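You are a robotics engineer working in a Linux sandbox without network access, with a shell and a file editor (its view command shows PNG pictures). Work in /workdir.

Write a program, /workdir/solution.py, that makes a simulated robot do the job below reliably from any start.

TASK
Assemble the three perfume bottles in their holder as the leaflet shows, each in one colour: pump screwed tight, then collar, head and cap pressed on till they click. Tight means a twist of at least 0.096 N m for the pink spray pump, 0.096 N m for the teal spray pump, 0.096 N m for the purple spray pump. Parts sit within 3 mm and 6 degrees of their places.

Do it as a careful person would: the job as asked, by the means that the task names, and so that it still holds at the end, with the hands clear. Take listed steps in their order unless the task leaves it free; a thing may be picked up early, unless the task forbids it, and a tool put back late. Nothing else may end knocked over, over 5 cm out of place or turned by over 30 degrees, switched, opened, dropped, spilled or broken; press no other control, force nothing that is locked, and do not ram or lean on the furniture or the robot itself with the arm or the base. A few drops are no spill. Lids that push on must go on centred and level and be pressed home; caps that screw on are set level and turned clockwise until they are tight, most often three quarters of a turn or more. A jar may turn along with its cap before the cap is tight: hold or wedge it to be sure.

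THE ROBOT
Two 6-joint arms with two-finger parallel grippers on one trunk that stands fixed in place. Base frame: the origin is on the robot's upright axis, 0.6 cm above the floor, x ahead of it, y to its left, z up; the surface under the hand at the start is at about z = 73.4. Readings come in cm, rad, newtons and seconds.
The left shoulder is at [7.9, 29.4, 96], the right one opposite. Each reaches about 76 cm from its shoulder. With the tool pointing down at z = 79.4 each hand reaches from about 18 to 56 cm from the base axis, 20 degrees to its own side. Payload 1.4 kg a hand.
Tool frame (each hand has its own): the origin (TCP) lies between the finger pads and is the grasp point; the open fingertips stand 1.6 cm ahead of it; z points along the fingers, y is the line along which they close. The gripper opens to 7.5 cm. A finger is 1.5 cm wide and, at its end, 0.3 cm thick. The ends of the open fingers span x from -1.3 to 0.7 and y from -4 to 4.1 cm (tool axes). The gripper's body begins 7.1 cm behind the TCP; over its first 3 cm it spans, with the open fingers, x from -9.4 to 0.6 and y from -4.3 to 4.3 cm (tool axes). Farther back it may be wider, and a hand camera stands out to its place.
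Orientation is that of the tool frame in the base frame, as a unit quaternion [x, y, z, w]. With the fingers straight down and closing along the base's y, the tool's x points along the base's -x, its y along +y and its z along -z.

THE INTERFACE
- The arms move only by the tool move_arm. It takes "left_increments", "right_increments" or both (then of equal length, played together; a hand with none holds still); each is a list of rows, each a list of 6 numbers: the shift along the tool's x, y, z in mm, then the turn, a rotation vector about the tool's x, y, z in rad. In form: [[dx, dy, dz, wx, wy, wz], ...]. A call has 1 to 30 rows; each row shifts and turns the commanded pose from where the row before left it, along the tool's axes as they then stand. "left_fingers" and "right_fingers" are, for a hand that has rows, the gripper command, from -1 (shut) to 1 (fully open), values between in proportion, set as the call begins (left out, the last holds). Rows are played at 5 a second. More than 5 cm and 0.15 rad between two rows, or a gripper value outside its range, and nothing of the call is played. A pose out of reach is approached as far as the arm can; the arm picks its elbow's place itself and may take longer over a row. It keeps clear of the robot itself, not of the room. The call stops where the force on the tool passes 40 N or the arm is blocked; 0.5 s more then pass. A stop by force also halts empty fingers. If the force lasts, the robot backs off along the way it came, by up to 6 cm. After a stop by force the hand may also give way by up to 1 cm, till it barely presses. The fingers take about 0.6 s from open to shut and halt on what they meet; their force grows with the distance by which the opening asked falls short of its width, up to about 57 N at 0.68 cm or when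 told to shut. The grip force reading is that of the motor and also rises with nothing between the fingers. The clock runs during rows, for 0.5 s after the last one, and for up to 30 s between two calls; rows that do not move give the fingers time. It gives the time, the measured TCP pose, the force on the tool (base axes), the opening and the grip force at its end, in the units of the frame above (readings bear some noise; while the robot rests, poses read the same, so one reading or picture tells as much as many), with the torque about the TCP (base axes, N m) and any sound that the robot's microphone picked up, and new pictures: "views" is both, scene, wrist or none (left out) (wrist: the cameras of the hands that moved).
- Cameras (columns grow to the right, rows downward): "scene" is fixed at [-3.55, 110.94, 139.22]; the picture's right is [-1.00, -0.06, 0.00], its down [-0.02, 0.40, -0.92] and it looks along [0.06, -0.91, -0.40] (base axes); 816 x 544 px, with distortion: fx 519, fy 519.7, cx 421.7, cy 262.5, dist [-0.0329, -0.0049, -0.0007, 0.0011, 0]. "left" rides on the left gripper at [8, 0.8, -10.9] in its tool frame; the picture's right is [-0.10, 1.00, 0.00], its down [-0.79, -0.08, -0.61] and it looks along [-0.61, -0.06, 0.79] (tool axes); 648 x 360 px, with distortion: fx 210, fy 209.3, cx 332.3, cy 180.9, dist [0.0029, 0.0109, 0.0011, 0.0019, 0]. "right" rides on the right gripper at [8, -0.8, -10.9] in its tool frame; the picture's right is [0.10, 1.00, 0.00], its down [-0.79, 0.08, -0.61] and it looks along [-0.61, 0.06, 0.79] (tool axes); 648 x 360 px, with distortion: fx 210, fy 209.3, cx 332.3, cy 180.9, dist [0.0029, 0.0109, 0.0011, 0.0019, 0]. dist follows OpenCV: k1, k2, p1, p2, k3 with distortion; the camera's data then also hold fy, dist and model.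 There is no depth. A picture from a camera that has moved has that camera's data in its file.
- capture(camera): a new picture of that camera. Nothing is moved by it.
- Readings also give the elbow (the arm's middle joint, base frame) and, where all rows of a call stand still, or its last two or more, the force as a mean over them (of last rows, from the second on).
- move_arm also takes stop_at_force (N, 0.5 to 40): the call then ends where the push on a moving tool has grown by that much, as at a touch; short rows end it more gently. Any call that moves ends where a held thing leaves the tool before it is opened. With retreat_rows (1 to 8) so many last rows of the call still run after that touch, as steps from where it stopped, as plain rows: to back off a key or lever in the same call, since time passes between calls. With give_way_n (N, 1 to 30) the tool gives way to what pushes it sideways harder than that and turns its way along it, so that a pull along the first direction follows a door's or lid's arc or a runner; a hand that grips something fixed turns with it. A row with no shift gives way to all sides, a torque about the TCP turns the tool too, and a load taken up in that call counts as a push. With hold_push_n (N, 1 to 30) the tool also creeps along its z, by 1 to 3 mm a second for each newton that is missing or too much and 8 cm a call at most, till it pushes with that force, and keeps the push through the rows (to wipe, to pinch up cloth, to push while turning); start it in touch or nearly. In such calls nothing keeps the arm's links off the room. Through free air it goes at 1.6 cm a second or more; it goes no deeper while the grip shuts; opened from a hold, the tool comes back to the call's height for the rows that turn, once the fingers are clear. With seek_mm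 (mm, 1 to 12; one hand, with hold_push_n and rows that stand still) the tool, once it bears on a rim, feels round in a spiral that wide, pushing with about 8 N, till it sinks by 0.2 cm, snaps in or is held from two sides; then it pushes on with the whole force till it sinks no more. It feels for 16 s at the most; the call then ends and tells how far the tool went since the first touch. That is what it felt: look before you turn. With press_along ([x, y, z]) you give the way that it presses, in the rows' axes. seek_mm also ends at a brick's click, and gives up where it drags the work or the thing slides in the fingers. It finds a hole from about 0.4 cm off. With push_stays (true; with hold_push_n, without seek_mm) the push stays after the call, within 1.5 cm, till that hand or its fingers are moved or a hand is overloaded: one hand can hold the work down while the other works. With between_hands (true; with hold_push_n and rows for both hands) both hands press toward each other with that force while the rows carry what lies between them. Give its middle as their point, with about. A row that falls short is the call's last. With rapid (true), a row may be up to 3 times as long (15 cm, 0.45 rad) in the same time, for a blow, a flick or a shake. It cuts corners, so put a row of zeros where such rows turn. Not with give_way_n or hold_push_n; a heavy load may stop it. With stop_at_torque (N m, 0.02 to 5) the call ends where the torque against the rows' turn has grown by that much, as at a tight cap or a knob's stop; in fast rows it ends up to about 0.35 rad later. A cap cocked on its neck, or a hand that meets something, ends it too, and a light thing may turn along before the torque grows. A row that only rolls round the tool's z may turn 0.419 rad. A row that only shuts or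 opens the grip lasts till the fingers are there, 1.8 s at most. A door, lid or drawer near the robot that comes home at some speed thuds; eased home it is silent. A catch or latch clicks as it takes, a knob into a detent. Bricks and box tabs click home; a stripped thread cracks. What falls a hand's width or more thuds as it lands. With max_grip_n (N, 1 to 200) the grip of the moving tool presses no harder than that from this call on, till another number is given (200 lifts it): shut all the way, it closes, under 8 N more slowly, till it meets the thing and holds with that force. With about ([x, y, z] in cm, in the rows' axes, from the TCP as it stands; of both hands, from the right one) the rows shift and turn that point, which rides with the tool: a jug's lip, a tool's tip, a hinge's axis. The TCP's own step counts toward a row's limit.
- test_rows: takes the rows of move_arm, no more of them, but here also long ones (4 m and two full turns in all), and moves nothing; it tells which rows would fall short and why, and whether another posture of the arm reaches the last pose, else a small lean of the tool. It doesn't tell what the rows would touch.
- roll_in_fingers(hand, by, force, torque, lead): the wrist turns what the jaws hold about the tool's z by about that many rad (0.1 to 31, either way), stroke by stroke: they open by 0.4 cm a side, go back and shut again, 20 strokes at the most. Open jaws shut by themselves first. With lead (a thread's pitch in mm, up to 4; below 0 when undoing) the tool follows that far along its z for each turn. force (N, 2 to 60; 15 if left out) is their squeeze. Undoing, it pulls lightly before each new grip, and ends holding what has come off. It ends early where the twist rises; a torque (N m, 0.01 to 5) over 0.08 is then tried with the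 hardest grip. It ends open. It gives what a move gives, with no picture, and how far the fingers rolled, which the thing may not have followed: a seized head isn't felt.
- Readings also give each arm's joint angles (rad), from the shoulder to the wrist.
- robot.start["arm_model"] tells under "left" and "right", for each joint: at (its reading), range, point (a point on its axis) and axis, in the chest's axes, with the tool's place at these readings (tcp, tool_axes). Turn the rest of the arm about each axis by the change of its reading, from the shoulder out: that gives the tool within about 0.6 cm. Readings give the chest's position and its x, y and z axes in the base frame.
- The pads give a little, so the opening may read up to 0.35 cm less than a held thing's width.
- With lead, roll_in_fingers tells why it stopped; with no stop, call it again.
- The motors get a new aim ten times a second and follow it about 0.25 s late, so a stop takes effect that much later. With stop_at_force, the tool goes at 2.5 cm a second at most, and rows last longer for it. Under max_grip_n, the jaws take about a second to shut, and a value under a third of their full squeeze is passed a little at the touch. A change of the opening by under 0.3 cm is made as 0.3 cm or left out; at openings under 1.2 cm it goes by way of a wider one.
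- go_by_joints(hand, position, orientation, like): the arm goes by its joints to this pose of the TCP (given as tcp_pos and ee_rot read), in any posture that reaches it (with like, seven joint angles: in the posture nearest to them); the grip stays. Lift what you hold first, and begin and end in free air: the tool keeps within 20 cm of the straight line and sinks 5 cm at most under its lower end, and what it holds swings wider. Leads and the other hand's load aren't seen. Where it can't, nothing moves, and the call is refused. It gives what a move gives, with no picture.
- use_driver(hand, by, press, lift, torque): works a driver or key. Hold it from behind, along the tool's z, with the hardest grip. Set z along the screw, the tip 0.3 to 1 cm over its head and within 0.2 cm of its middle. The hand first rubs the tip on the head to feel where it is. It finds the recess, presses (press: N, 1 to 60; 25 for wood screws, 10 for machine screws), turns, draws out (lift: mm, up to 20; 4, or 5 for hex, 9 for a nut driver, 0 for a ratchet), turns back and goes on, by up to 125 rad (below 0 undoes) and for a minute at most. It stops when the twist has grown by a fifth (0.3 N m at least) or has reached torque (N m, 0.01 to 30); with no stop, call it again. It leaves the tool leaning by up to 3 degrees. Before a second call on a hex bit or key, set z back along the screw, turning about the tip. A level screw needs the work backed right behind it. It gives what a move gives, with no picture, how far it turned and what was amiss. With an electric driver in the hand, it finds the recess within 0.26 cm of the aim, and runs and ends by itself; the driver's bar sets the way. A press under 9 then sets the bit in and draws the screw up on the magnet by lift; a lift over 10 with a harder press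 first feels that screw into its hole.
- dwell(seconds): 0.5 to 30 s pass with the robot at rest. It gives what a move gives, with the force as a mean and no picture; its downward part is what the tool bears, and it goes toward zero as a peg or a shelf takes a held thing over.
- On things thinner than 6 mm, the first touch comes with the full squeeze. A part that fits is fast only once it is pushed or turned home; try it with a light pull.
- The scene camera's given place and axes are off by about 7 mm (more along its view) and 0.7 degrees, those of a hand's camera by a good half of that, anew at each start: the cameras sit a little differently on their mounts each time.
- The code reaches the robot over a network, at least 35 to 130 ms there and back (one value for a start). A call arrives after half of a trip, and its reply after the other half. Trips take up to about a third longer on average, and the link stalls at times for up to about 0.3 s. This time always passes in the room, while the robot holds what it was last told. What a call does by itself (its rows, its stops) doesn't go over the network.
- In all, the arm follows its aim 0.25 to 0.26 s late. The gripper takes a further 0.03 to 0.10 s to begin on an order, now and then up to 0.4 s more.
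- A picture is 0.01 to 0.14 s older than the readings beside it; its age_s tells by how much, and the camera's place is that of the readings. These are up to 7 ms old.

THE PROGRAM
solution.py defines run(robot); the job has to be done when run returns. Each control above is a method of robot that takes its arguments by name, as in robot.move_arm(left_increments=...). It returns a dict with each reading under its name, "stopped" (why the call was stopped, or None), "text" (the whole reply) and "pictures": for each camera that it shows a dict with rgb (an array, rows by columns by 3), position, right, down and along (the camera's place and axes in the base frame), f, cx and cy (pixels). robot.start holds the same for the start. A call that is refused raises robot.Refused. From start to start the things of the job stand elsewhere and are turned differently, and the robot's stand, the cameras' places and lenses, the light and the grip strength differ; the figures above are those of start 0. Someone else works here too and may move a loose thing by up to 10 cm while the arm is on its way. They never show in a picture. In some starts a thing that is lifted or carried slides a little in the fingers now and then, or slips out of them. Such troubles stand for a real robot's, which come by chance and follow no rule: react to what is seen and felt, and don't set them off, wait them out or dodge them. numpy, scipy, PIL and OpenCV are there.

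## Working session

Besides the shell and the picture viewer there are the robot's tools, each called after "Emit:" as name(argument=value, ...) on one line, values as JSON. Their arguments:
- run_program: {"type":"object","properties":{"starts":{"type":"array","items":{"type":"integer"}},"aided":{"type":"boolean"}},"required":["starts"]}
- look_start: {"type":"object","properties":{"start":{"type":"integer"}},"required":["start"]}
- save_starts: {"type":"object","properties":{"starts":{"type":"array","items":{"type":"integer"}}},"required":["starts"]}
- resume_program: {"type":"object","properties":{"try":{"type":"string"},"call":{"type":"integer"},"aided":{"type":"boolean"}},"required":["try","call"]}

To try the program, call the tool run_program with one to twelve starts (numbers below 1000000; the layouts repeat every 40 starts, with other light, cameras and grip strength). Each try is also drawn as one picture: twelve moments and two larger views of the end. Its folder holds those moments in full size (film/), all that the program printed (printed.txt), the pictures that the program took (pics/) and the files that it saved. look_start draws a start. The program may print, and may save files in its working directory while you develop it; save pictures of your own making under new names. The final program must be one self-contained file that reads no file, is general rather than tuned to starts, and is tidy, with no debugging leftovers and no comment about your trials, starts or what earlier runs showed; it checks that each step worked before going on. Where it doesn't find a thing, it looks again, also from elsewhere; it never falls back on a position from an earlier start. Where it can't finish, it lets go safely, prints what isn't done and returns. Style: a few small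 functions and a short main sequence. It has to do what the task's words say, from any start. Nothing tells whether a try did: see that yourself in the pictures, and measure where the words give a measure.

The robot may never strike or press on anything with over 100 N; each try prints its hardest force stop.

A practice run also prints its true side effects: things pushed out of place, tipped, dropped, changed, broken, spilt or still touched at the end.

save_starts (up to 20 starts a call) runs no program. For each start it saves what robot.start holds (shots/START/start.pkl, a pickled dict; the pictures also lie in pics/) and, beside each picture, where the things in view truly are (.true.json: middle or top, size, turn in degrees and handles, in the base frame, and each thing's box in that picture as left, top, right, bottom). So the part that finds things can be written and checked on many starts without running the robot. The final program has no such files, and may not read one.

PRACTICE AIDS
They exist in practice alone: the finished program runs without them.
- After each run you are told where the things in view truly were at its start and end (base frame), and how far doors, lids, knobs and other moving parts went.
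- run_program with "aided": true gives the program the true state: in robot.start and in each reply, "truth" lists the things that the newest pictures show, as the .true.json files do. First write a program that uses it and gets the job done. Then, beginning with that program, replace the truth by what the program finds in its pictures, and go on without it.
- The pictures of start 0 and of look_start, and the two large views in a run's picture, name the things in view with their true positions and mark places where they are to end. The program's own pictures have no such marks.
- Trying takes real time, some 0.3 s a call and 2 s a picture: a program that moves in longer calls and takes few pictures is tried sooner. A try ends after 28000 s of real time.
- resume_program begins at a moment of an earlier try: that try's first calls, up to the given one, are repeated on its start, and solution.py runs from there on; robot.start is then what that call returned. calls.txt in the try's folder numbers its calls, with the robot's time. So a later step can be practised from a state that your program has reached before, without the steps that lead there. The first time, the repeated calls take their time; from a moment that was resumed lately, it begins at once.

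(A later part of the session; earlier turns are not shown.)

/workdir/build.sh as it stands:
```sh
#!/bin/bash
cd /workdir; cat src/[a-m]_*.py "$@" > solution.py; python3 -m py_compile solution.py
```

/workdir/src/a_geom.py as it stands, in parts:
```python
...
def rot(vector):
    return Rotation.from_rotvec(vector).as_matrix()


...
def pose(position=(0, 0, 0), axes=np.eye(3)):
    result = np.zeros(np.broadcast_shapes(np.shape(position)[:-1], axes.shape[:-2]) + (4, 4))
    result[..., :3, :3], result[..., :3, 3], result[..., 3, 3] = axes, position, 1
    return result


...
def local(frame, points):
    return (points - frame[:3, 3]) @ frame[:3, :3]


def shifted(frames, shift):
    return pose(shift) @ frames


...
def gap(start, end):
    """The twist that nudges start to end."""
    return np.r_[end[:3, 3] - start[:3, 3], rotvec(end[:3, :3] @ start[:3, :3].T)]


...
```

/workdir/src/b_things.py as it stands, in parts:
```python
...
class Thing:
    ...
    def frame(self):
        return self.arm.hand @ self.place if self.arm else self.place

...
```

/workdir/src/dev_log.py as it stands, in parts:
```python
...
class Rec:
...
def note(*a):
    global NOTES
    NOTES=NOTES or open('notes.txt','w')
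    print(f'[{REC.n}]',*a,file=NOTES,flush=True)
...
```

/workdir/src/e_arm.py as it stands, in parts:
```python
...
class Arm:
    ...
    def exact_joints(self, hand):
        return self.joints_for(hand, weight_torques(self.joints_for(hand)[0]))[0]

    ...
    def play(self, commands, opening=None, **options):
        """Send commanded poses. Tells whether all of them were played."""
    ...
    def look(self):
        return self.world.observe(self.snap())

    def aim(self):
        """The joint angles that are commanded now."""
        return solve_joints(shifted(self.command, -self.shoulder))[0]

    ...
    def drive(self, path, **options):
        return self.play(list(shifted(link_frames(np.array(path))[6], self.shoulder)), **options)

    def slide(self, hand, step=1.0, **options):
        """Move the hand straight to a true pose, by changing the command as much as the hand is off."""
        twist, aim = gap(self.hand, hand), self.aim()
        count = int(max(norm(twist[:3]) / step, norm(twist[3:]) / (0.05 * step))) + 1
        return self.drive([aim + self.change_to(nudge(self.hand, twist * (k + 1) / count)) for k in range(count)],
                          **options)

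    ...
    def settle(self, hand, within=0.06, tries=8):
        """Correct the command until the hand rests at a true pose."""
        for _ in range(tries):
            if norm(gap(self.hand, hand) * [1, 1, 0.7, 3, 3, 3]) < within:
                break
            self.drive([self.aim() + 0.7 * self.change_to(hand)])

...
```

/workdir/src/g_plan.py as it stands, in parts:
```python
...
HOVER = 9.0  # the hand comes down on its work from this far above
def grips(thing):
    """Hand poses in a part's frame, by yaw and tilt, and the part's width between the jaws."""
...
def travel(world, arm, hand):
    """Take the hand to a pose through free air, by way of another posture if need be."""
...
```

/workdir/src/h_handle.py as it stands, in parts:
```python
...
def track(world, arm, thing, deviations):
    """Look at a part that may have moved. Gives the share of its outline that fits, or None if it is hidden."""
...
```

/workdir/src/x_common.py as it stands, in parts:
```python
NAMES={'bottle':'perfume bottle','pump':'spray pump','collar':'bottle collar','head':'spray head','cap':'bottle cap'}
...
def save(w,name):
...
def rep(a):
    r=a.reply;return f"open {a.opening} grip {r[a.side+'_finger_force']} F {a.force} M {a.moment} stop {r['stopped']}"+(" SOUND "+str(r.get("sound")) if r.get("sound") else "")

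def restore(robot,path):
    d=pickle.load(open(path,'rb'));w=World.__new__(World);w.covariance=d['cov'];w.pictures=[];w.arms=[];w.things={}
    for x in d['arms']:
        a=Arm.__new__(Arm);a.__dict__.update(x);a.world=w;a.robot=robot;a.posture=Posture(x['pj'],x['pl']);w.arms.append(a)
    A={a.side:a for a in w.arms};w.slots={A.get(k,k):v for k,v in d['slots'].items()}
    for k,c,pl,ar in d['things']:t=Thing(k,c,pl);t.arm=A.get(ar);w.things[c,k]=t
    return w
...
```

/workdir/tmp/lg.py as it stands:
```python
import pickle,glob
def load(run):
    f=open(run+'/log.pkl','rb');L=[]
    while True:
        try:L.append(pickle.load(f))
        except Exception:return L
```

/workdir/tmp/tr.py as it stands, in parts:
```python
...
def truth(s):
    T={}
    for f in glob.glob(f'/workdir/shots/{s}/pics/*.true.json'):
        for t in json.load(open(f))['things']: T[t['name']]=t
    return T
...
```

```bash
cd /workdir && cat $(ls -d runs/* | tail -1)/notes.txt
```

```text
[0] [3.42 3.44 3.43 3.41 3.4  3.38 3.36 3.35 3.33 2.65 -inf -inf -inf -inf -inf -inf -inf -inf -inf -inf -inf -inf 2.36 3.2  3.34 3.36 3.38 3.39 3.41 3.42 3.4  3.39 3.39
 3.4  3.41 3.41]
[17] [ 0.05 -0.09  0.13 -0.   -0.    0.  ] [-0.53  0.64  0.05  0.87 -0.01 -0.51] T [0. 0.] top 8.2 yaw -176.0 tilt 0 btilt 0 byaw -92.0
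[17] ['stopped', 'text', 'time', 'left_tcp_pos', 'left_ee_rot', 'left_ft_force', 'left_mean force', 'left_moment', 'left_gripper_width', 'left_finger_force', 'left_joint angles', 'left_elbow', 'right_tcp_pos', 'right_ee_rot', 'right_ft_force', 'right_mean force', 'right_moment', 'right_gripper_width', 'right_finger_force', 'right_joint angles', 'right_elbow', "left joints allow a turn about the tool's z of", 'chest position', 'chest axes', 'truth', 'pictures']
[18] time: 505.1
left_tcp_pos: [36.73, 9.11, 80.61]
left_ee_rot: [0.954, 0.301, 0.0, 0.01]
left_ft_force: [1.2, -1.5, 1.0]
left_mean force: [0.37, -0.51, 0.46]
left_moment: [-0.02, 0.07, -0.01]
left_gripper_width: 7.5
left_finger_force: 0.0
left_joint angles: [0.707, 0.504, 0.0, 1.918, 0.702, 1.56, -1.824]
left_elbow: [17.22, 20.4, 119.09]
right_tcp_pos: [27.13, -42.34, 97.17]
right_ee_rot: [0.197, 0.979, -0.013, 0.056]
right_ft_force: [1.6, 0.0, 1.2]
right_mean force: [1.15, -0.48, 0.81]
right_moment: [-0.01, 0.02, -0.01]
right_gripper_width: 7.5
right_finger_force: 0.2
right_joint angles: [-0.515, -0.044, 0.0, 1.888, 1.183, 1.56, -0.117]
right_elbow: [6.7, -30.41, 122.41]
chest position: [-0.0, -0.0, 96.0]
chest axes: [[1.0, 0.0, 0.0], [0.0, 1.0, 0.0], [0.0, 0.0, 1.0]]
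fingers rolled: 2.304
strokes: 4
[18] {'stopped': None, 'time': 505.1, 'left_tcp_pos': [36.73, 9.11, 80.61], 'left_ee_rot': [0.954, 0.301, 0.0, 0.01], 'left_ft_force': [1.2, -1.5, 1.0], 'left_mean force': [0.37, -0.51, 0.46], 'left_moment': [-0.02, 0.07, -0.01], 'left_gripper_width': 7.5, 'left_finger_force': 0.0, 'left_joint angles': [0.707, 0.504, 0.0, 1.918, 0.702, 1.56, -1.824], 'left_elbow': [17.22, 20.4, 119.09], 'right_tcp_pos': [27.13, -42.34, 97.17], 'right_ee_rot': [0.197, 0.979, -0.013, 0.056], 'right_ft_force': [1.6, 0.0, 1.2], 'right_mean force': [1.15, -0.48, 0.81], 'right_moment': [-0.01, 0.02, -0.01], 'right_gripper_width': 7.5, 'right_finger_force': 0.2, 'right_joint angles': [-0.515, -0.044, 0.0, 1.888, 1.183, 1.56, -0.117], 'right_elbow': [6.7, -30.41, 122.41], 'chest position': [-0.0, -0.0, 96.0], 'chest axes': [[1.0, 0.0, 0.0], [0.0, 1.0, 0.0], [0.0, 0.0, 1.0]], 'fingers rolled': 2.304, 'strokes': 4}
[19] low {'pink bottle': 0.21, 'pink pump': 0.14}
[19] T [0. 0.] top 8.1 yaw 56.0 tilt 0 btilt 0 byaw -93.0 [-0.2   0.01  1.71  0.    0.02  2.51]
[20] time: 563.4
left_tcp_pos: [36.57, 9.07, 79.13]
left_ee_rot: [0.982, 0.188, 0.003, 0.001]
left_ft_force: [-1.6, 0.6, 0.2]
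left_moment: [-0.03, -0.01, 0.02]
left_gripper_width: 5.14
left_finger_force: 15.9
left_joint angles: [0.707, 0.517, 0.0, 1.972, 0.648, 1.574, -2.054]
left_elbow: [17.38, 20.2, 119.0]
right_tcp_pos: [27.13, -42.34, 97.17]
right_ee_rot: [0.197, 0.979, -0.013, 0.056]
right_ft_force: [1.2, -0.7, 0.5]
right_moment: [-0.01, 0.01, -0.02]
right_gripper_width: 7.5
right_finger_force: 0.0
right_joint angles: [-0.515, -0.044, 0.0, 1.888, 1.183, 1.56, -0.117]
right_elbow: [6.7, -30.41, 122.41]
chest position: [-0.0, -0.0, 96.0]
chest axes: [[1.0, 0.0, 0.0], [0.0, 1.0, 0.0], [0.0, 0.0, 1.0]]
fingers rolled: 0.052
strokes: 3
stopped: the arm has no room for the strokes
[20] {'stopped': 'the arm has no room for the strokes', 'time': 563.4, 'left_tcp_pos': [36.57, 9.07, 79.13], 'left_ee_rot': [0.982, 0.188, 0.003, 0.001], 'left_ft_force': [-1.6, 0.6, 0.2], 'left_moment': [-0.03, -0.01, 0.02], 'left_gripper_width': 5.14, 'left_finger_force': 15.9, 'left_joint angles': [0.707, 0.517, 0.0, 1.972, 0.648, 1.574, -2.054], 'left_elbow': [17.38, 20.2, 119.0], 'right_tcp_pos': [27.13, -42.34, 97.17], 'right_ee_rot': [0.197, 0.979, -0.013, 0.056], 'right_ft_force': [1.2, -0.7, 0.5], 'right_moment': [-0.01, 0.01, -0.02], 'right_gripper_width': 7.5, 'right_finger_force': 0.0, 'right_joint angles': [-0.515, -0.044, 0.0, 1.888, 1.183, 1.56, -0.117], 'right_elbow': [6.7, -30.41, 122.41], 'chest position': [-0.0, -0.0, 96.0], 'chest axes': [[1.0, 0.0, 0.0], [0.0, 1.0, 0.0], [0.0, 0.0, 1.0]], 'fingers rolled': 0.052, 'strokes': 3}
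[21] low {'pink bottle': 0.28}
[21] T [0. 0.] top 8.2 yaw 58.0 tilt 0 btilt 0 byaw -91.0 [-0.13 -0.    3.2  -0.   -0.    2.73]
[21] {'name': 'pink spray pump', 'centre': [36.7, 9.4, 79.6], 'size': [2.1, 2.1, 6.7], 'yaw': 58.0, 'tilt': 0, 'foot_top_z': [76.2, 83.0]}
[23] low {'pink bottle': 0.07, 'teal collar': 0.0, 'pink pump': 0.0}
[25] low {'pink bottle': 0.12, 'pink pump': 0.0}
[25] [-0.02 -0.03  5.78]
[25] saved x
```

```bash
cd /workdir && python3 tmp/show.py 015 m 12 17 19 21 23 25; cat runs/015_start2/calls.txt | tail -12
```

```text
415 441.4 s move_arm
416 442.2 s move_arm
417 443.0 s move_arm
418 443.8 s move_arm
419 505.1 s roll_in_fingers
420 505.9 s move_arm
421 563.4 s roll_in_fingers
422 564.2 s move_arm
423 565.6 s move_arm
424 566.6 s move_arm
425 568.0 s move_arm
426 568.8 s move_arm
```

View /workdir/tmp/a.png

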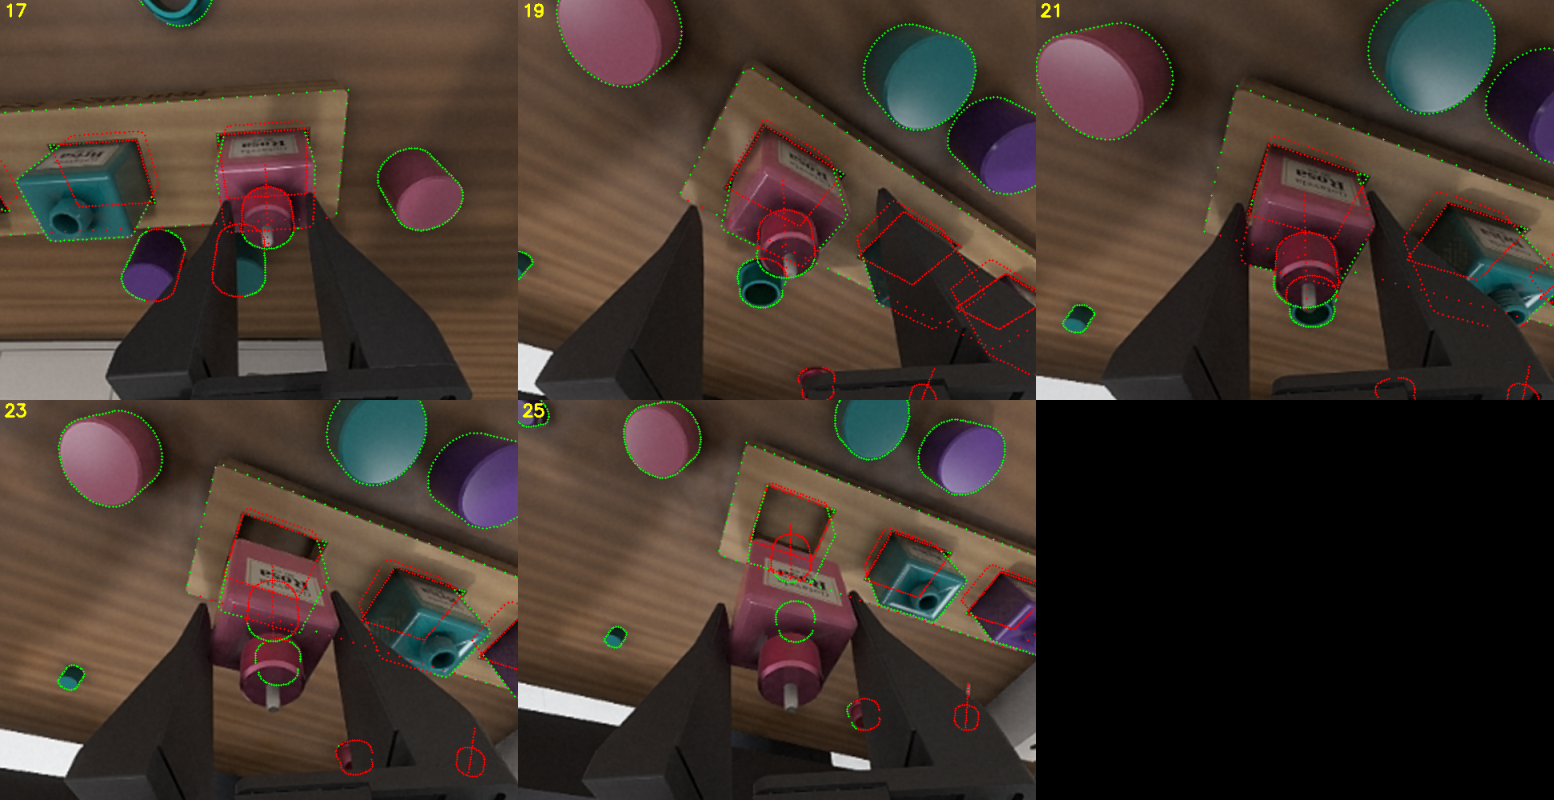

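```bash
cd /workdir && cat > src/x_exp4.py <<'EOF'
def tru(t):
    x=REC.truth[t.colour+' '+NAMES[t.kind]];b=REC.truth[t.colour+' perfume bottle']
    return f"T {np.array(x['centre'][:2])-b['centre'][:2]} top {x['foot_top_z'][1]-b['foot_top_z'][0]:.1f} yaw {x['yaw']} tilt {x['tilt']} btilt {b['tilt']} byaw {b['yaw']} bz {b['foot_top_z'][0]}"
KNOWN=None
def extra(r):
    return {k:v for k,v in r.items() if not k.startswith(('left','right','chest','t','pictures')) and v}
def run(robot):
    global REC
    REC=robot=Rec(robot)
    w=restore(robot,'/workdir/runs/014_start2/w_401.pkl')
    t=w.things['pink','pump'];a=w.arms[0];b=w.things['pink','bottle']
    def at(yaw,h=0): return shifted(pose(t.frame[:3,3],rot(yaw*Z))@grips(t)[0,22],h*Z)
    y0=.5
    travel(w,a,at(y0,HOVER));a.look();a.slide(at(y0,4),2,opening=3.2);a.look();a.settle(at(y0,3),.15);a.slide(at(y0,.5));a.look()
    for stroke in range(6):
        a.settle(at(y0),.06);a.look();note('off',gap(a.hand,at(y0)),a.posture.joints,tru(t),local(b.frame,t.frame[:3,3]))
        a.play([a.command]*6,opening=0,max_grip_n=12);note(rep(a))
        base=a.aim()-a.exact_joints(at(y0))
        for y in np.arange(y0-.25,y0-2.01,-.25):
            a.drive([base+a.exact_joints(at(y+d,-.1)) for d in (.125,0,0,0)],views='wrist' if round((y0-y)/.25)%4==0 else 'none')
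            note(round(y,2),gap(a.hand,at(y)),'F',a.force,'M',a.moment,'lag',(a.aim()-a.posture.joints)*100,extra(a.reply),tru(t) if a.reply['pictures'] else '')
        a.play([a.command]*3,opening=3.0);track(w,a,t,[.03,.03,.15,.005,.005,.01])
        a.drive([base+a.exact_joints(at(d)) for d in np.linspace(y,y0,16)])
    a.slide(shifted(a.hand,4*Z),1.5);track(w,a,t,[.1,.1,.2,.01,.01,.01]);a.slide(shifted(a.hand,5*Z),2.5);a.look();note(local(b.frame,t.frame[:3,3]))
    save(w,'x')
EOF
./build.sh src/dev_log.py src/x_common.py src/x_exp4.py
```

```text
(no output)
```

Emit:
resume_program(try="014_start2", call=401, aided=true)

```text
start 2: the program ran to its end; ended at 596 s after 125 calls; force stops 0; side effects: none; picture: runs/016_start2/film.png
truly, at the start (base frame, cm): pink perfume bottle middle [22.6, 12.3, 77.3], turned -91.0 degrees; teal perfume bottle middle [28.0, 37.2, 77.3], turned 146.0 degrees; purple perfume bottle middle [41.5, 36.4, 77.3], turned -109.0 degrees; pink spray pump middle [27.8, -4.5, 75.2], turned 5.0 degrees; pink bottle collar middle [19.5, -4.2, 75.0], turned 81.0 degrees; pink spray head middle [30.9, 29.3, 74.8], turned 42.0 degrees; pink bottle cap middle [39.2, 17.6, 76.0], turned -38.0 degrees; teal spray pump middle [24.1, -13.1, 75.2], turned -94.0 degrees; teal bottle collar middle [28.6, 6.4, 75.0], turned 91.0 degrees; teal spray head middle [22.4, 20.9, 74.8], turned -130.0 degrees; teal bottle cap middle [43.3, 7.0, 76.0], turned -157.0 degrees; purple spray pump middle [22.7, -26.8, 75.2], turned -49.0 degrees; purple bottle collar middle [43.0, -16.1, 75.0], turned 101.0 degrees; purple spray head middle [38.1, 25.5, 74.8], turned -20.0 degrees; purple bottle cap middle [43.0, 1.4, 76.0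], turned -9.0 degrees; perfume bottles leaflet middle [62.0, -6.1, 87.4], turned -96.0 degrees
truly, at the end (base frame, cm): pink perfume bottle middle [36.7, 9.4, 77.9], turned -93.0 degrees; teal perfume bottle middle [36.2, 0.9, 77.9], turned 87.0 degrees; purple perfume bottle middle [35.8, -7.6, 77.9], turned -93.0 degrees; pink spray pump middle [36.7, 9.4, 79.3], turned -136.0 degrees; pink spray head middle [30.9, 29.3, 74.8], turned 42.0 degrees; pink bottle cap middle [39.2, 17.6, 76.0], turned -38.0 degrees; teal spray pump middle [24.1, -13.1, 75.2], turned -94.0 degrees; teal bottle collar middle [28.6, 6.4, 75.0], turned 91.0 degrees; teal spray head middle [22.4, 20.9, 74.8], turned -130.0 degrees; teal bottle cap middle [43.3, 7.0, 76.0], turned -157.0 degrees; purple spray pump middle [22.7, -26.8, 75.2], turned -49.0 degrees; purple bottle collar middle [43.0, -16.1, 75.0], turned 101.0 degrees; purple spray head middle [38.1, 25.5, 74.8], turned -20.0 degrees; purple bottle cap middle [43.0, 1.4, 76.0], turned -9.0 degrees; perfume bottles leaflet middle [62.0, -6.1, 87.4], turned -96.0 degrees; pink blusher middle [26.6, -64.8, 74.6], turned -93.0 degrees
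```

```bash
cd /workdir && cat $(ls -d runs/* | tail -1)/notes.txt
```

```text
[8] low {'pink bottle': 0.34}
[17] low {'pink bottle': 0.23}
[17] off [-0.03 -0.04  0.04  0.   -0.   -0.  ] [-0.49  0.59  0.14  0.84 -0.02 -0.99] T [0. 0.] top 8.2 yaw -176.0 tilt 0 btilt 0 byaw -92.0 bz 74.8 [-0.02 -0.02  5.78]
[18] open 2.06 grip 7.3 F [ 1.5 -0.9  0.1] M [ 0.04  0.   -0.02] stop None
[19] 0.25 [-0.07 -0.03 -0.1   0.    0.01 -0.01] F [-1.   0.2 -0.2] M [ 0.03  0.02 -0.01] lag [-0.04  0.21 -0.43 -0.01 -0.29  0.84] {} 
[20] 0.0 [-0.09 -0.02 -0.06  0.    0.01 -0.02] F [-1.5  1.   0.4] M [ 0.02 -0.05  0.04] lag [-0.07  0.04 -0.35  0.06 -0.34  0.93] {} 
[21] -0.25 [-0.08  0.01 -0.05  0.01  0.01 -0.02] F [-0.3  0.2  0. ] M [0.03 0.02 0.05] lag [ 0.    0.05 -0.41  0.22 -0.4   0.95] {} 
[22] -0.5 [-0.08  0.03 -0.11  0.01  0.01 -0.01] F [ 3.8 -1.9 -1.2] M [0.03 0.07 0.08] lag [-0.13  0.16 -0.3   0.09  0.04  0.78] {} T [0. 0.] top 8.2 yaw 128.0 tilt 1 btilt 0 byaw -94.0 bz 74.8
[23] -0.75 [-0.1  -0.01 -0.09  0.01  0.   -0.01] F [-1.4  0.4 -0.1] M [-0.01 -0.07  0.04] lag [-0.34 -0.1   0.02 -0.21  0.37  0.38] {} 
[24] -1.0 [-0.09  0.06 -0.04  0.01  0.   -0.02] F [-1.2  0.5 -0.5] M [ 0.   -0.01  0.04] lag [-0.19 -0.46  0.49 -0.42  0.15  0.81] {} 
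[25] -1.25 [-0.09  0.12 -0.02  0.01  0.   -0.01] F [ 0.6 -1.6 -0.2] M [ 0.04 -0.01  0.07] lag [ 0.05 -0.74  0.89 -0.63 -0.16  0.87] {} 
[26] -1.5 [-0.08  0.12 -0.01  0.01 -0.   -0.02] F [-0.1 -0.2  0.5] M [ 0.03 -0.02  0.06] lag [-0.08 -0.88  1.14 -0.8   0.13  1.27] {} T [0. 0.] top 8.2 yaw 71.0 tilt 0 btilt 0 byaw -94.0 bz 74.8
[32] low {'pink bottle': 0.16}
[32] off [ 0.    0.   -0.07  0.    0.   -0.  ] [-0.49  0.58  0.14  0.83 -0.01 -0.99] T [0. 0.] top 8.1 yaw 71.0 tilt 0 btilt 0 byaw -94.0 bz 74.8 [-0.07  0.    5.72]
[33] open 2.02 grip 12.4 F [-0.5 -0.1  0.1] M [ 0.03 -0.01  0.03] stop None
[34] 0.25 [-0.06 -0.14 -0.06  0.01  0.   -0.02] F [-2.7  1.4 -0.3] M [-0.01  0.02  0.01] lag [ 0.02 -0.06 -0.07 -0.51  0.35  1.31] {} 
[35] 0.0 [-0.04 -0.11 -0.06  0.01  0.   -0.02] F [-1.7  0.5  0.6] M [-0.03  0.02  0.05] lag [ 0.16  0.29 -0.59  0.07  0.21  1.76] {} 
[36] -0.25 [-0.03 -0.1  -0.04  0.01  0.   -0.01] F [-2.4  0.9 -0.2] M [-0.03  0.02  0.06] lag [ 0.22  0.12 -0.36 -0.09  0.23  1.17] {} 
[37] -0.5 [-0.04 -0.07 -0.01  0.01  0.   -0.01] F [-1.6  1.1  0.5] M [-0.01 -0.02  0.  ] lag [ 0.24 -0.1  -0.12 -0.18  0.26  1.15] {} T [0. 0.] top 8.2 yaw 15.0 tilt 1 btilt 1 byaw -94.0 bz 74.8
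[38] -0.75 [-0.09 -0.1  -0.02  0.01  0.   -0.02] F [-1.  -0.3 -0.7] M [-0.01  0.    0.07] lag [-0.   -0.23  0.15 -0.33  0.5   1.17] {} 
[39] -1.0 [-0.1  -0.07  0.01  0.01 -0.   -0.02] F [ 1.6 -2.2  0.5] M [-0.01 -0.01  0.02] lag [-0.06 -0.48  0.56 -0.55  0.75  1.4 ] {} 
[40] -1.25 [-0.07 -0.01  0.04  0.01 -0.   -0.02] F [ 0.3 -0.6  1.1] M [0.01 0.06 0.04] lag [ 0.18 -0.89  1.07 -0.97  0.42  1.65] {} 
[41] -1.5 [-0.08 -0.01  0.04  0.01 -0.   -0.02] F [ 0.3 -1.2  1.6] M [-0.01 -0.06  0.01] lag [ 0.14 -1.    1.32 -1.17  0.46  1.69] {} T [0. 0.] top 8.1 yaw -42.0 tilt 1 btilt 1 byaw -94.0 bz 74.8
[50] low {'pink bottle': 0.22}
[50] off [ 0.05 -0.04  0.02 -0.   -0.   -0.  ] [-0.49  0.59  0.14  0.83 -0.02 -0.99] T [0. 0.] top 8.1 yaw -42.0 tilt 0 btilt 0 byaw -94.0 bz 74.8 [-0.06  0.02  5.66]
[51] open 2.02 grip 10.7 F [-0.7  0.4  0.7] M [ 0.01  0.02 -0.02] stop None
[52] 0.25 [ 0.07  0.02  0.01  0.    0.   -0.01] F [-1.8  1.1  0.4] M [0.08 0.03 0.03] lag [-0.32  0.47 -0.19 -0.41 -0.61  1.35] {} 
[53] 0.0 [ 0.06 -0.01  0.03  0.01  0.   -0.01] F [-0.3  1.2  0.6] M [0.05 0.07 0.04] lag [-0.43  0.36 -0.14 -0.41 -0.35  0.78] {} 
[54] -0.25 [ 0.05  0.    0.05  0.   -0.   -0.01] F [-0.3  0.2  1.6] M [ 0.1  -0.05  0.03] lag [-0.43 -0.05  0.44 -0.95 -0.49  1.33] {} 
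[55] -0.5 [-0.    0.01  0.04  0.    0.   -0.01] F [ 2.4 -1.1 -0.3] M [ 0.05 -0.09  0.03] lag [-0.42  0.09  0.33 -0.6  -0.68  0.87] {} T [0. 0.] top 8.1 yaw -99.0 tilt 0 btilt 0 byaw -94.0 bz 74.8
[56] -0.75 [-0.    0.01  0.06  0.01  0.   -0.01] F [0.5 0.2 1.1] M [ 0.04 -0.06  0.03] lag [-0.47  0.    0.41 -0.6  -0.49  0.81] {} 
[57] -1.0 [ 0.01  0.03  0.07  0.   -0.   -0.01] F [ 2.4 -0.5  1.4] M [ 0.02 -0.04  0.02] lag [-0.3  -0.33  0.97 -1.14 -0.84  1.35] {} 
[58] -1.25 [-0.02 -0.01  0.09 -0.   -0.   -0.01] F [ 2.4 -2.7  3.3] M [0.06 0.01 0.07] lag [-0.3  -0.6   1.31 -1.43 -1.03  0.82] {} 
[59] -1.5 [-0.03  0.02  0.1   0.   -0.   -0.01] F [ 3.8 -2.1  0.4] M [ 0.07 -0.03  0.09] lag [-0.4  -0.64  1.35 -1.24 -0.81  1.41] {} T [0. 0.] top 8.0 yaw -156.0 tilt 0 btilt 0 byaw -94.0 bz 74.8
[71] low {'pink bottle': 0.15}
[71] off [ 0.07 -0.1  -0.03 -0.    0.    0.  ] [-0.49  0.59  0.14  0.83 -0.01 -0.98] T [0. 0.] top 8.0 yaw -157.0 tilt 0 btilt 0 byaw -94.0 bz 74.8 [-0.06  0.02  5.61]
[72] open 2.04 grip 11.8 F [-0.5  1.  -0.2] M [0.   0.02 0.01] stop None
[73] 0.25 [-0.08 -0.05 -0.13  0.    0.01 -0.01] F [-1.7  1.1  1. ] M [ 0.05 -0.01 -0.02] lag [-0.27 -0.1   0.38 -0.82 -0.05  1.59] {} 
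[74] 0.0 [-0.11 -0.05 -0.12  0.    0.   -0.  ] F [-0.4  0.5  1. ] M [ 0.01 -0.02  0.06] lag [-0.26 -0.45  0.91 -1.21 -0.    0.73] {} 
[75] -0.25 [-0.08 -0.02 -0.1   0.01  0.01 -0.01] F [-1.5  0.7  0.8] M [0.12 0.01 0.03] lag [-0.16  0.02  0.12 -0.33 -0.07  0.98] {} 
[76] -0.5 [-0.09  0.02 -0.13  0.01  0.01 -0.01] F [ 0.5 -0.1 -0.5] M [0.03 0.03 0.05] lag [-0.13 -0.2   0.57 -0.78 -0.15  1.34] {} T [0. 0.] top 8.0 yaw 147.0 tilt 0 btilt 0 byaw -94.0 bz 74.8
[77] -0.75 [-0.1  -0.03 -0.13  0.01  0.   -0.01] F [-1.5  0.5 -0.5] M [ 0.03 -0.02  0.07] lag [-0.43 -0.3   0.7  -0.97  0.34  1.29] {} 
[78] -1.0 [-0.06  0.02 -0.09  0.01  0.   -0.01] F [ 0.1 -0.5  0.8] M [ 0.   -0.02  0.02] lag [-0.18 -0.55  1.02 -1.18  0.01  1.12] {} 
[79] -1.25 [-0.08  0.05 -0.1   0.01  0.   -0.01] F [ 1.8 -2.1  1.4] M [-0.01 -0.04  0.04] lag [-0.19 -0.68  1.34 -1.41  0.07  1.11] {} 
[80] -1.5 [-0.06  0.05 -0.1   0.01  0.   -0.01] F [ 2.5 -2.5  0.8] M [0.01 0.05 0.01] lag [-0.08 -0.51  1.07 -1.15 -0.05  1.06] {} T [0. 0.] top 8.0 yaw 90.0 tilt 0 btilt 0 byaw -94.0 bz 74.8
[88] low {'pink bottle': 0.17}
[88] off [ 0.03  0.01  0.02  0.   -0.   -0.  ] [-0.49  0.59  0.14  0.82 -0.01 -0.99] T [0. 0.] top 8.0 yaw 90.0 tilt 0 btilt 0 byaw -94.0 bz 74.8 [-0.05  0.01  5.54]
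[89] open 2.05 grip 9.6 F [ 0.8  0.  -0.4] M [ 0.04 -0.02  0.02] stop None
[90] 0.25 [-0.01 -0.01  0.06  0.    0.01 -0.01] F [-1.9  1.1  0. ] M [0.03 0.04 0.05] lag [ 0.01  0.35 -0.96  0.1  -0.42  1.39] {} 
[91] 0.0 [-0.01 -0.03  0.06  0.    0.01 -0.01] F [-1.9  0.3  0.3] M [0.02 0.03 0.03] lag [-0.05  0.44 -1.1   0.25 -0.3   1.25] {} 
[92] -0.25 [-0.03 -0.08  0.05  0.01  0.01 -0.02] F [-1.   0.6  0.3] M [0.05 0.01 0.01] lag [-0.38  0.54 -1.26  0.41  0.09  1.27] {} 
[93] -0.5 [-0.01 -0.05  0.06  0.01  0.   -0.01] F [-0.8  1.2 -0.1] M [ 0.02 -0.06  0.09] lag [-0.24  0.25 -0.82  0.    0.01  0.98] {} T [0. 0.] top 7.9 yaw 33.0 tilt 0 btilt 0 byaw -94.0 bz 74.8
[94] -0.75 [-0.05  0.01  0.08  0.01  0.   -0.02] F [-1.  -0.3 -0.1] M [ 0.03 -0.03  0.01] lag [-0.28 -0.12 -0.23 -0.27  0.05  1.75] {} 
[95] -1.0 [-0.04  0.08  0.08  0.   -0.   -0.01] F [-0.9 -0.1  0.6] M [ 0.02 -0.05  0.06] lag [-0.07 -0.9   0.98 -1.39 -0.    1.25] {} 
[96] -1.25 [-0.04  0.07  0.11  0.   -0.   -0.02] F [ 1.4 -1.3  0.8] M [-0.02 -0.04  0.02] lag [-0.11 -1.05  1.19 -1.5   0.01  1.65] {} 
[97] -1.5 [-0.04  0.06  0.12  0.   -0.01 -0.02] F [ 1.7 -1.8  0.9] M [ 0.02 -0.11  0.03] lag [-0.14 -1.16  1.36 -1.59  0.02  1.71] {} T [0. 0.] top 7.9 yaw -24.0 tilt 0 btilt 0 byaw -94.0 bz 74.8
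[109] low {'pink bottle': 0.08}
[109] off [-0.02 -0.12  0.02 -0.   -0.    0.  ] [-0.49  0.59  0.14  0.83 -0.01 -0.98] T [0. 0.] top 7.9 yaw -24.0 tilt 0 btilt 0 byaw -94.0 bz 74.8 [-0.06  0.02  5.49]
[110] open 2.02 grip 12.9 F [-0.6  0.3 -0.3] M [ 0.05 -0.01  0.01] stop None
[111] 0.25 [ 0.02 -0.12  0.1   0.   -0.   -0.01] F [-2.   1.2 -0.1] M [0.03 0.03 0.03] lag [-0.5  -0.03  0.21 -0.45  0.28  1.08] {} 
[112] 0.0 [ 0.04 -0.09  0.11  0.   -0.   -0.01] F [-1.5  0.  -0.1] M [0.03 0.04 0.07] lag [-0.3   0.04  0.11 -0.34 -0.07  1.21] {} 
[113] -0.25 [-0.01 -0.08  0.11  0.   -0.   -0.  ] F [ 2.1 -0.9 -0.6] M [0.01 0.   0.02] lag [-0.32 -0.19  0.48 -0.48  0.03  0.72] {} 
[114] -0.5 [ 0.03 -0.1   0.14  0.    0.   -0.01] F [-1.3  0.6  0. ] M [ 0.01 -0.03  0.03] lag [-0.37  0.07 -0.03 -0.1  -0.1   1.22] {} T [0. 0.] top 7.9 yaw -79.0 tilt 1 btilt 1 byaw -94.0 bz 74.8
[115] -0.75 [ 0.01 -0.08  0.14 -0.    0.   -0.01] F [-0.7  0.4 -0.1] M [ 0.02 -0.06  0.  ] lag [-0.15  0.08 -0.03  0.06 -0.55  1.44] {} 
[116] -1.0 [-0.05 -0.05  0.18 -0.    0.   -0.01] F [ 0.5 -1.   0.7] M [ 0.04 -0.08 -0.02] lag [-0.24 -0.42  0.73 -0.42 -0.44  1.63] {} 
[117] -1.25 [-0.11 -0.07  0.18 -0.   -0.   -0.01] F [ 1.7 -1.7  1.1] M [ 0.05 -0.07  0.03] lag [-0.4  -0.93  1.54 -1.1  -0.23  0.94] {} 
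[118] -1.5 [-0.19 -0.16  0.17  0.   -0.   -0.01] F [ 5.2 -4.3  0.7] M [0.02 0.05 0.01] lag [-0.76 -0.66  1.18 -0.6  -0.23  1.26] {} T [0. 0.] top 7.9 yaw -136.0 tilt 1 btilt 1 byaw -94.0 bz 74.8
[123] low {'pink bottle': 0.45}
[125] [-0.1  -0.01  5.46]
[125] saved x
```

```bash
cd /workdir && ls runs/016_start2/*.pkl && sed -i "s#014_start2/w_401#016_start2/w_125#" src/x_exp4.py && sed -i "s#note(round(y,2),gap(a.hand,at(y)),'F',a.force,'M',a.moment,'lag',(a.aim()-a.posture.joints)\*100,#note(round(y,2),'Mz',a.moment[2],'lag',round(gap(a.reading,a.command)[5]*100,1),#" src/x_exp4.py && ./build.sh src/dev_log.py src/x_common.py src/x_exp4.py; tail -1 runs/016_start2/calls.txt
```

```text
runs/016_start2/log.pkl
runs/016_start2/over.pkl
runs/016_start2/w_125.pkl
526 595.8 s move_arm
```

Emit:
resume_program(try="016_start2", call=526, aided=true)

```text
start 2: the program ran to its end; ended at 746 s after 104 calls; force stops 0; side effects: none; picture: runs/017_start2/film.png
truly, at the start (base frame, cm): pink perfume bottle middle [22.6, 12.3, 77.3], turned -91.0 degrees; teal perfume bottle middle [28.0, 37.2, 77.3], turned 146.0 degrees; purple perfume bottle middle [41.5, 36.4, 77.3], turned -109.0 degrees; pink spray pump middle [27.8, -4.5, 75.2], turned 5.0 degrees; pink bottle collar middle [19.5, -4.2, 75.0], turned 81.0 degrees; pink spray head middle [30.9, 29.3, 74.8], turned 42.0 degrees; pink bottle cap middle [39.2, 17.6, 76.0], turned -38.0 degrees; teal spray pump middle [24.1, -13.1, 75.2], turned -94.0 degrees; teal bottle collar middle [28.6, 6.4, 75.0], turned 91.0 degrees; teal spray head middle [22.4, 20.9, 74.8], turned -130.0 degrees; teal bottle cap middle [43.3, 7.0, 76.0], turned -157.0 degrees; purple spray pump middle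 [22.7, -26.8, 75.2], turned -49.0 degrees; purple bottle collar middle [43.0, -16.1, 75.0], turned 101.0 degrees; purple spray head middle [38.1, 25.5, 74.8], turned -20.0 degrees; purple bottle cap middle [43.0, 1.4, 76.0], turned -9.0 degrees; perfume bottles leaflet middle [62.0, -6.1, 87.4], turned -96.0 degrees
truly, at the end (base frame, cm): pink perfume bottle middle [36.7, 9.4, 77.9], turned -94.0 degrees; teal perfume bottle middle [36.2, 0.9, 77.9], turned 87.0 degrees; purple perfume bottle middle [35.8, -7.6, 77.9], turned -93.0 degrees; pink spray pump middle [36.7, 9.4, 79.1], turned -169.0 degrees; pink spray head middle [30.9, 29.3, 74.8], turned 42.0 degrees; pink bottle cap middle [39.2, 17.6, 76.0], turned -38.0 degrees; teal spray pump middle [24.1, -13.1, 75.2], turned -94.0 degrees; teal bottle collar middle [28.6, 6.4, 75.0], turned 91.0 degrees; teal spray head middle [22.4, 20.9, 74.8], turned -130.0 degrees; teal bottle cap middle [43.3, 7.0, 76.0], turned -157.0 degrees; purple spray pump middle [22.7, -26.8, 75.2], turned -49.0 degrees; purple bottle collar middle [43.0, -16.1, 75.0], turned 101.0 degrees; purple spray head middle [38.1, 25.5, 74.8], turned -20.0 degrees; purple bottle cap middle [43.0, 1.4, 76.0], turned -9.0 degrees; perfume bottles leaflet middle [62.0, -6.1, 87.4], turned -96.0 degrees; pink blusher middle [26.6, -64.8, 74.6], turned -93.0 degrees
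```

```bash
cd /workdir && cat $(ls -d runs/* | tail -1)/notes.txt
```

```text
[4] low {'pink bottle': 0.49}
[8] low {'pink bottle': 0.32}
[17] low {'pink bottle': 0.27}
[17] off [ 0.04  0.03  0.01 -0.   -0.    0.  ] [-0.49  0.59  0.14  0.83 -0.01 -0.99] T [0. 0.] top 7.8 yaw -136.0 tilt 0 btilt 0 byaw -93.0 bz 74.8 [-0.06 -0.01  5.42]
[18] open 2.02 grip 8.9 F [ 0.7 -0.7  0.3] M [-0.01  0.02 -0.01] stop None
[19] 0.25 Mz 0.01 lag -1.6 {} 
[20] 0.0 Mz 0.04 lag -1.3 {} 
[21] -0.25 Mz 0.05 lag -1.6 {} 
[22] -0.5 Mz 0.01 lag -1.4 {} T [0. 0.] top 7.9 yaw 168.0 tilt 1 btilt 1 byaw -94.0 bz 74.8
[23] -0.75 Mz -0.01 lag -1.4 {} 
[24] -1.0 Mz 0.02 lag -1.7 {} 
[25] -1.25 Mz 0.02 lag -1.5 {} 
[26] -1.5 Mz 0.04 lag -2.1 {} T [0. 0.] top 7.8 yaw 111.0 tilt 1 btilt 1 byaw -94.0 bz 74.8
[28] low {'pink pump': 0.36}
[31] low {'pink bottle': 0.14}
[31] off [ 0.07 -0.   -0.1   0.   -0.    0.  ] [-0.49  0.6   0.14  0.83 -0.02 -0.99] T [0. 0.] top 7.8 yaw 111.0 tilt 0 btilt 0 byaw -94.0 bz 74.8 [-0.13 -0.01  5.31]
[32] open 2.04 grip 11.4 F [ 0.7 -1.   0.6] M [-0.02  0.01  0.  ] stop None
[33] 0.25 Mz 0.04 lag -1.7 {} 
[34] 0.0 Mz 0.03 lag -2.2 {} 
[35] -0.25 Mz 0.05 lag -1.7 {} 
[36] -0.5 Mz 0.06 lag -1.9 {} T [0. 0.] top 7.8 yaw 55.0 tilt 1 btilt 1 byaw -94.0 bz 74.8
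[37] -0.75 Mz 0.04 lag -1.3 {} 
[38] -1.0 Mz 0.06 lag -1.7 {} 
[39] -1.25 Mz 0.04 lag -1.9 {} 
[40] -1.5 Mz 0.05 lag -1.7 {} T [0. 0.] top 7.8 yaw -3.0 tilt 1 btilt 1 byaw -94.0 bz 74.8
[42] low {'pink pump': 0.29}
[47] low {'pink bottle': 0.19}
[47] off [-0.02  0.06 -0.13  0.   -0.    0.  ] [-0.49  0.6   0.14  0.82 -0.01 -0.99] T [0. 0.] top 7.7 yaw -2.0 tilt 0 btilt 0 byaw -94.0 bz 74.8 [-0.09  0.02  5.26]
[48] open 2.04 grip 11.3 F [-1.9  0.8  0.4] M [0.03 0.01 0.04] stop None
[49] 0.25 Mz -0.01 lag -1.5 {} 
[50] 0.0 Mz 0.07 lag -1.8 {} 
[51] -0.25 Mz 0.01 lag -1.7 {} 
[52] -0.5 Mz 0.08 lag -1.5 {} T [0. 0.] top 7.7 yaw -58.0 tilt 1 btilt 1 byaw -94.0 bz 74.8
[53] -0.75 Mz 0.02 lag -2.0 {} 
[54] -1.0 Mz 0.07 lag -1.7 {} 
[55] -1.25 Mz 0.05 lag -1.7 {} 
[56] -1.5 Mz 0.02 lag -1.8 {} T [0. 0.] top 7.7 yaw -115.0 tilt 1 btilt 1 byaw -94.0 bz 74.8
[58] low {'pink pump': 0.25}
[61] low {'pink bottle': 0.26}
[61] off [-0.02  0.1   0.05 -0.   -0.    0.  ] [-0.49  0.6   0.14  0.82 -0.01 -0.99] T [0. 0.] top 7.6 yaw -114.0 tilt 0 btilt 0 byaw -94.0 bz 74.8 [-0.06  0.04  5.24]
[62] open 2.04 grip 11.0 F [ 2.7 -1.2  1.2] M [ 0.07  0.04 -0.04] stop None
[63] 0.25 Mz -0.01 lag -1.8 {} 
[64] 0.0 Mz 0.06 lag -1.7 {} 
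[65] -0.25 Mz 0.05 lag -1.8 {} 
[66] -0.5 Mz 0.12 lag -2.5 {} T [0. 0.] top 7.7 yaw -162.0 tilt 1 btilt 1 byaw -94.0 bz 74.8
[67] -0.75 Mz 0.12 lag -2.8 {} 
[68] -1.0 Mz 0.06 lag -2.2 {} 
[69] -1.25 Mz 0.12 lag -3.1 {} 
[70] -1.5 Mz 0.08 lag -2.6 {} T [0. 0.] top 7.7 yaw -164.0 tilt 1 btilt 1 byaw -94.0 bz 74.8
[72] low {'pink pump': 0.4}
[75] low {'pink bottle': 0.29}
[75] off [-0.    0.02  0.02 -0.   -0.   -0.  ] [-0.49  0.6   0.14  0.82 -0.02 -0.99] T [0. 0.] top 7.6 yaw -163.0 tilt 0 btilt 0 byaw -94.0 bz 74.8 [-0.05  0.05  5.24]
[76] open 2.02 grip 9.9 F [-1.2 -0.8 -0.4] M [ 0.04  0.05 -0.04] stop None
[77] 0.25 Mz 0.08 lag -2.8 {} 
[78] 0.0 Mz 0.06 lag -2.1 {} 
[79] -0.25 Mz 0.13 lag -2.6 {} 
[80] -0.5 Mz 0.09 lag -2.7 {} T [0. 0.] top 7.7 yaw -168.0 tilt 1 btilt 1 byaw -94.0 bz 74.8
[81] -0.75 Mz 0.1 lag -3.1 {} 
[82] -1.0 Mz 0.08 lag -2.7 {} 
[83] -1.25 Mz 0.09 lag -2.8 {} 
[84] -1.5 Mz 0.05 lag -2.1 {} T [0. 0.] top 7.7 yaw -168.0 tilt 1 btilt 1 byaw -94.0 bz 74.8
[86] low {'pink pump': 0.36}
[88] low {'pink bottle': 0.26}
[88] off [ 0.07  0.08  0.06 -0.   -0.   -0.  ] [-0.49  0.6   0.15  0.81 -0.01 -0.99] T [0. 0.] top 7.6 yaw -168.0 tilt 0 btilt 0 byaw -94.0 bz 74.8 [-0.05  0.06  5.24]
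[89] open 2.02 grip 9.4 F [ 0.2 -1.   0.6] M [0.04 0.02 0.  ] stop None
[90] 0.25 Mz 0.1 lag -3.2 {} 
[91] 0.0 Mz 0.06 lag -2.3 {} 
[92] -0.25 Mz 0.1 lag -2.6 {} 
[93] -0.5 Mz 0.1 lag -2.7 {} T [0. 0.] top 7.7 yaw -169.0 tilt 1 btilt 1 byaw -94.0 bz 74.8
[94] -0.75 Mz 0.11 lag -2.5 {} 
[95] -1.0 Mz 0.07 lag -2.9 {} 
[96] -1.25 Mz 0.16 lag -3.0 {} 
[97] -1.5 Mz 0.05 lag -2.8 {} T [0. 0.] top 7.7 yaw -169.0 tilt 1 btilt 1 byaw -94.0 bz 74.8
[99] low {'pink pump': 0.0}
[104] [-0.05  0.06  5.24]
[104] saved x
```

```bash
cd /workdir && cat > src/x_exp4.py <<'EOF'
def tru(t):
    x=REC.truth[t.colour+' '+NAMES[t.kind]];b=REC.truth[t.colour+' perfume bottle']
    return f"T {np.array(x['centre'][:2])-b['centre'][:2]} top {x['foot_top_z'][1]-b['foot_top_z'][0]:.1f} yaw {x['yaw']} tilt {x['tilt']} btilt {b['tilt']} byaw {b['yaw']} bz {b['foot_top_z'][0]}"
KNOWN=None
def extra(r):
    return {k:v for k,v in r.items() if not k.startswith(('left','right','chest','t','pictures')) and v}
def run(robot):
    global REC
    REC=robot=Rec(robot)
    w=restore(robot,'/workdir/runs/017_start2/w_104.pkl')
    t=w.things['pink','pump'];a=w.arms[0];b=w.things['pink','bottle']
    def at(yaw,h=0): return shifted(pose(t.frame[:3,3],rot(yaw*Z))@grips(t)[0,22],h*Z)
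    y0=.5
    travel(w,a,at(y0,HOVER));a.look();a.slide(at(y0,4),2,opening=3.2);a.look();a.settle(at(y0,3),.15);a.slide(at(y0,.5));a.look()
    for F in (16,20,25,32,40,50,200):
        a.settle(at(y0),.06);a.look()
        a.play([a.command]*8,opening=0,max_grip_n=F);note(F,rep(a))
        base=a.aim()-a.exact_joints(at(y0));M=[];L=[];E=[]
        for y in np.arange(y0-.125,y0-1.01,-.125):
            a.drive([base+a.exact_joints(at(y+d,-.05)) for d in (0,0,0)],views='wrist' if y<y0-.99 else 'none')
            M.append(a.moment[2]);L.append(gap(a.reading,a.command)[5]*100);E+=list(extra(a.reply).items())
        note(np.array(M),np.array(L),E,tru(t))
        a.play([a.command]*3,opening=3.0);track(w,a,t,[.03,.03,.15,.005,.005,.01]);note(tru(t))
        a.drive([base+a.exact_joints(at(d)) for d in np.linspace(y,y0,8)])
EOF
./build.sh src/dev_log.py src/x_common.py src/x_exp4.py; tail -1 runs/017_start2/calls.txt
```

```text
630 745.5 s move_arm
```

Emit:
resume_program(try="017_start2", call=630, aided=true)

```text
start 2: the program ran to its end; ended at 910 s after 135 calls; force stops 0; side effects: per bottle pink is still touched; picture: runs/018_start2/film.png
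truly, at the start (base frame, cm): pink perfume bottle middle [22.6, 12.3, 77.3], turned -91.0 degrees; teal perfume bottle middle [28.0, 37.2, 77.3], turned 146.0 degrees; purple perfume bottle middle [41.5, 36.4, 77.3], turned -109.0 degrees; pink spray pump middle [27.8, -4.5, 75.2], turned 5.0 degrees; pink bottle collar middle [19.5, -4.2, 75.0], turned 81.0 degrees; pink spray head middle [30.9, 29.3, 74.8], turned 42.0 degrees; pink bottle cap middle [39.2, 17.6, 76.0], turned -38.0 degrees; teal spray pump middle [24.1, -13.1, 75.2], turned -94.0 degrees; teal bottle collar middle [28.6, 6.4, 75.0], turned 91.0 degrees; teal spray head middle [22.4, 20.9, 74.8], turned -130.0 degrees; teal bottle cap middle [43.3, 7.0, 76.0], turned -157.0 degrees; purple spray pump middle [22.7, -26.8, 75.2], turned -49.0 degrees; purple bottle collar middle [43.0, -16.1, 75.0], turned 101.0 degrees; purple spray head middle [38.1, 25.5, 74.8], turned -20.0 degrees; purple bottle cap middle [43.0, 1.4, 76.0], turned -9.0 degrees; perfume bottles leaflet middle [62.0, -6.1, 87.4], turned -96.0 degrees
truly, at the end (base frame, cm): pink perfume bottle middle [36.6, 9.4, 77.9], turned -93.0 degrees; teal perfume bottle middle [36.2, 0.9, 77.9], turned 87.0 degrees; purple perfume bottle middle [35.8, -7.6, 77.9], turned -93.0 degrees; pink spray pump middle [36.6, 9.4, 79.1], turned -177.0 degrees; pink bottle collar middle [19.5, -4.2, 75.0], turned 81.0 degrees; pink spray head middle [30.9, 29.3, 74.8], turned 42.0 degrees; pink bottle cap middle [39.2, 17.6, 76.0], turned -38.0 degrees; teal spray pump middle [24.1, -13.1, 75.2], turned -94.0 degrees; teal bottle collar middle [28.6, 6.4, 75.0], turned 91.0 degrees; teal spray head middle [22.4, 20.9, 74.8], turned -130.0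 degrees; teal bottle cap middle [43.3, 7.0, 76.0], turned -157.0 degrees; purple spray pump middle [22.7, -26.8, 75.2], turned -49.0 degrees; purple bottle collar middle [43.0, -16.1, 75.0], turned 101.0 degrees; purple spray head middle [38.1, 25.5, 74.8], turned -20.0 degrees; purple bottle cap middle [43.0, 1.4, 76.0], turned -9.0 degrees; perfume bottles leaflet middle [62.0, -6.1, 87.4], turned -96.0 degrees
```

```bash
cd /workdir && cat $(ls -d runs/* | tail -1)/notes.txt | grep -v low
```

```text
[14] 16 open 2.02 grip 10.1 F [ 1.3 -1.9 -0.1] M [0.02 0.02 0.02] stop None
[22] [0.07 0.07 0.11 0.1  0.14 0.23 0.17 0.09] [-2.65 -3.39 -2.83 -2.51 -3.21 -4.27 -3.84 -3.03] [] T [0. 0.] top 7.7 yaw -178.0 tilt 1 btilt 1 byaw -94.0 bz 74.8
[24] T [0. 0.] top 7.6 yaw -178.0 tilt 0 btilt 0 byaw -94.0 bz 74.8
[35] 20 open 2.04 grip 16.3 F [ 1.6 -0.6  1. ] M [ 0.03  0.01 -0.04] stop None
[43] [0.11 0.14 0.19 0.18 0.08 0.25 0.17 0.11] [-2.62 -3.57 -4.22 -3.51 -2.6  -3.25 -3.61 -3.24] [] T [0. 0.] top 7.6 yaw -178.0 tilt 0 btilt 0 byaw -94.0 bz 74.8
[45] T [0. 0.] top 7.6 yaw -178.0 tilt 0 btilt 0 byaw -94.0 bz 74.8
[53] 25 open 2.01 grip 20.9 F [ 1.6 -1.   0. ] M [ 0.01 -0.02 -0.02] stop None
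[61] [0.12 0.19 0.23 0.21 0.08 0.21 0.24 0.24] [-3.37 -3.71 -4.11 -4.4  -2.91 -3.57 -4.56 -4.39] [] T [0. 0.] top 7.6 yaw -178.0 tilt 1 btilt 1 byaw -94.0 bz 74.8
[63] T [0. 0.] top 7.6 yaw -178.0 tilt 0 btilt 0 byaw -94.0 bz 74.8
[67] 32 open 2.0 grip 30.0 F [ 0.6 -0.9 -0.7] M [ 0.    0.   -0.04] stop None
[75] [0.15 0.16 0.25 0.23 0.17 0.15 0.26 0.21] [-2.76 -3.89 -4.73 -4.4  -3.1  -3.76 -4.98 -4.22] [] T [0. 0.] top 7.7 yaw -178.0 tilt 1 btilt 1 byaw -94.0 bz 74.8
[77] T [0. 0.] top 7.6 yaw -178.0 tilt 0 btilt 0 byaw -94.0 bz 74.8
[88] 40 open 1.99 grip 36.7 F [1.5 0.1 1. ] M [ 0.04  0.04 -0.03] stop None
[96] [0.14 0.21 0.34 0.22 0.1  0.26 0.28 0.2 ] [-3.15 -3.88 -4.92 -4.4  -3.7  -4.16 -5.75 -4.17] [] T [0. 0.] top 7.6 yaw -178.0 tilt 0 btilt 0 byaw -94.0 bz 74.8
[98] T [0. 0.] top 7.6 yaw -178.0 tilt 0 btilt 0 byaw -94.0 bz 74.8
[105] 50 open 1.99 grip 53.7 F [ 1.5 -0.8  0.3] M [-0.02  0.02 -0.04] stop None
[113] [0.24 0.27 0.46 0.42 0.23 0.31 0.45 0.35] [-4.07 -4.78 -6.81 -6.49 -4.2  -5.05 -7.05 -6.52] [] T [0. 0.] top 7.7 yaw -178.0 tilt 1 btilt 1 byaw -94.0 bz 74.8
[115] T [0. 0.] top 7.6 yaw -178.0 tilt 0 btilt 0 byaw -94.0 bz 74.8
[124] 200 open 1.98 grip 54.2 F [1.  0.2 0.8] M [ 0.07  0.02 -0.02] stop None
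[132] [0.29 0.28 0.46 0.39 0.22 0.34 0.46 0.39] [-4.99 -4.89 -6.72 -6.2  -3.91 -5.36 -6.97 -6.44] [] T [0. 0.] top 7.7 yaw -178.0 tilt 1 btilt 1 byaw -94.0 bz 74.8
[134] T [0. 0.] top 7.6 yaw -178.0 tilt 0 btilt 0 byaw -94.0 bz 74.8
```

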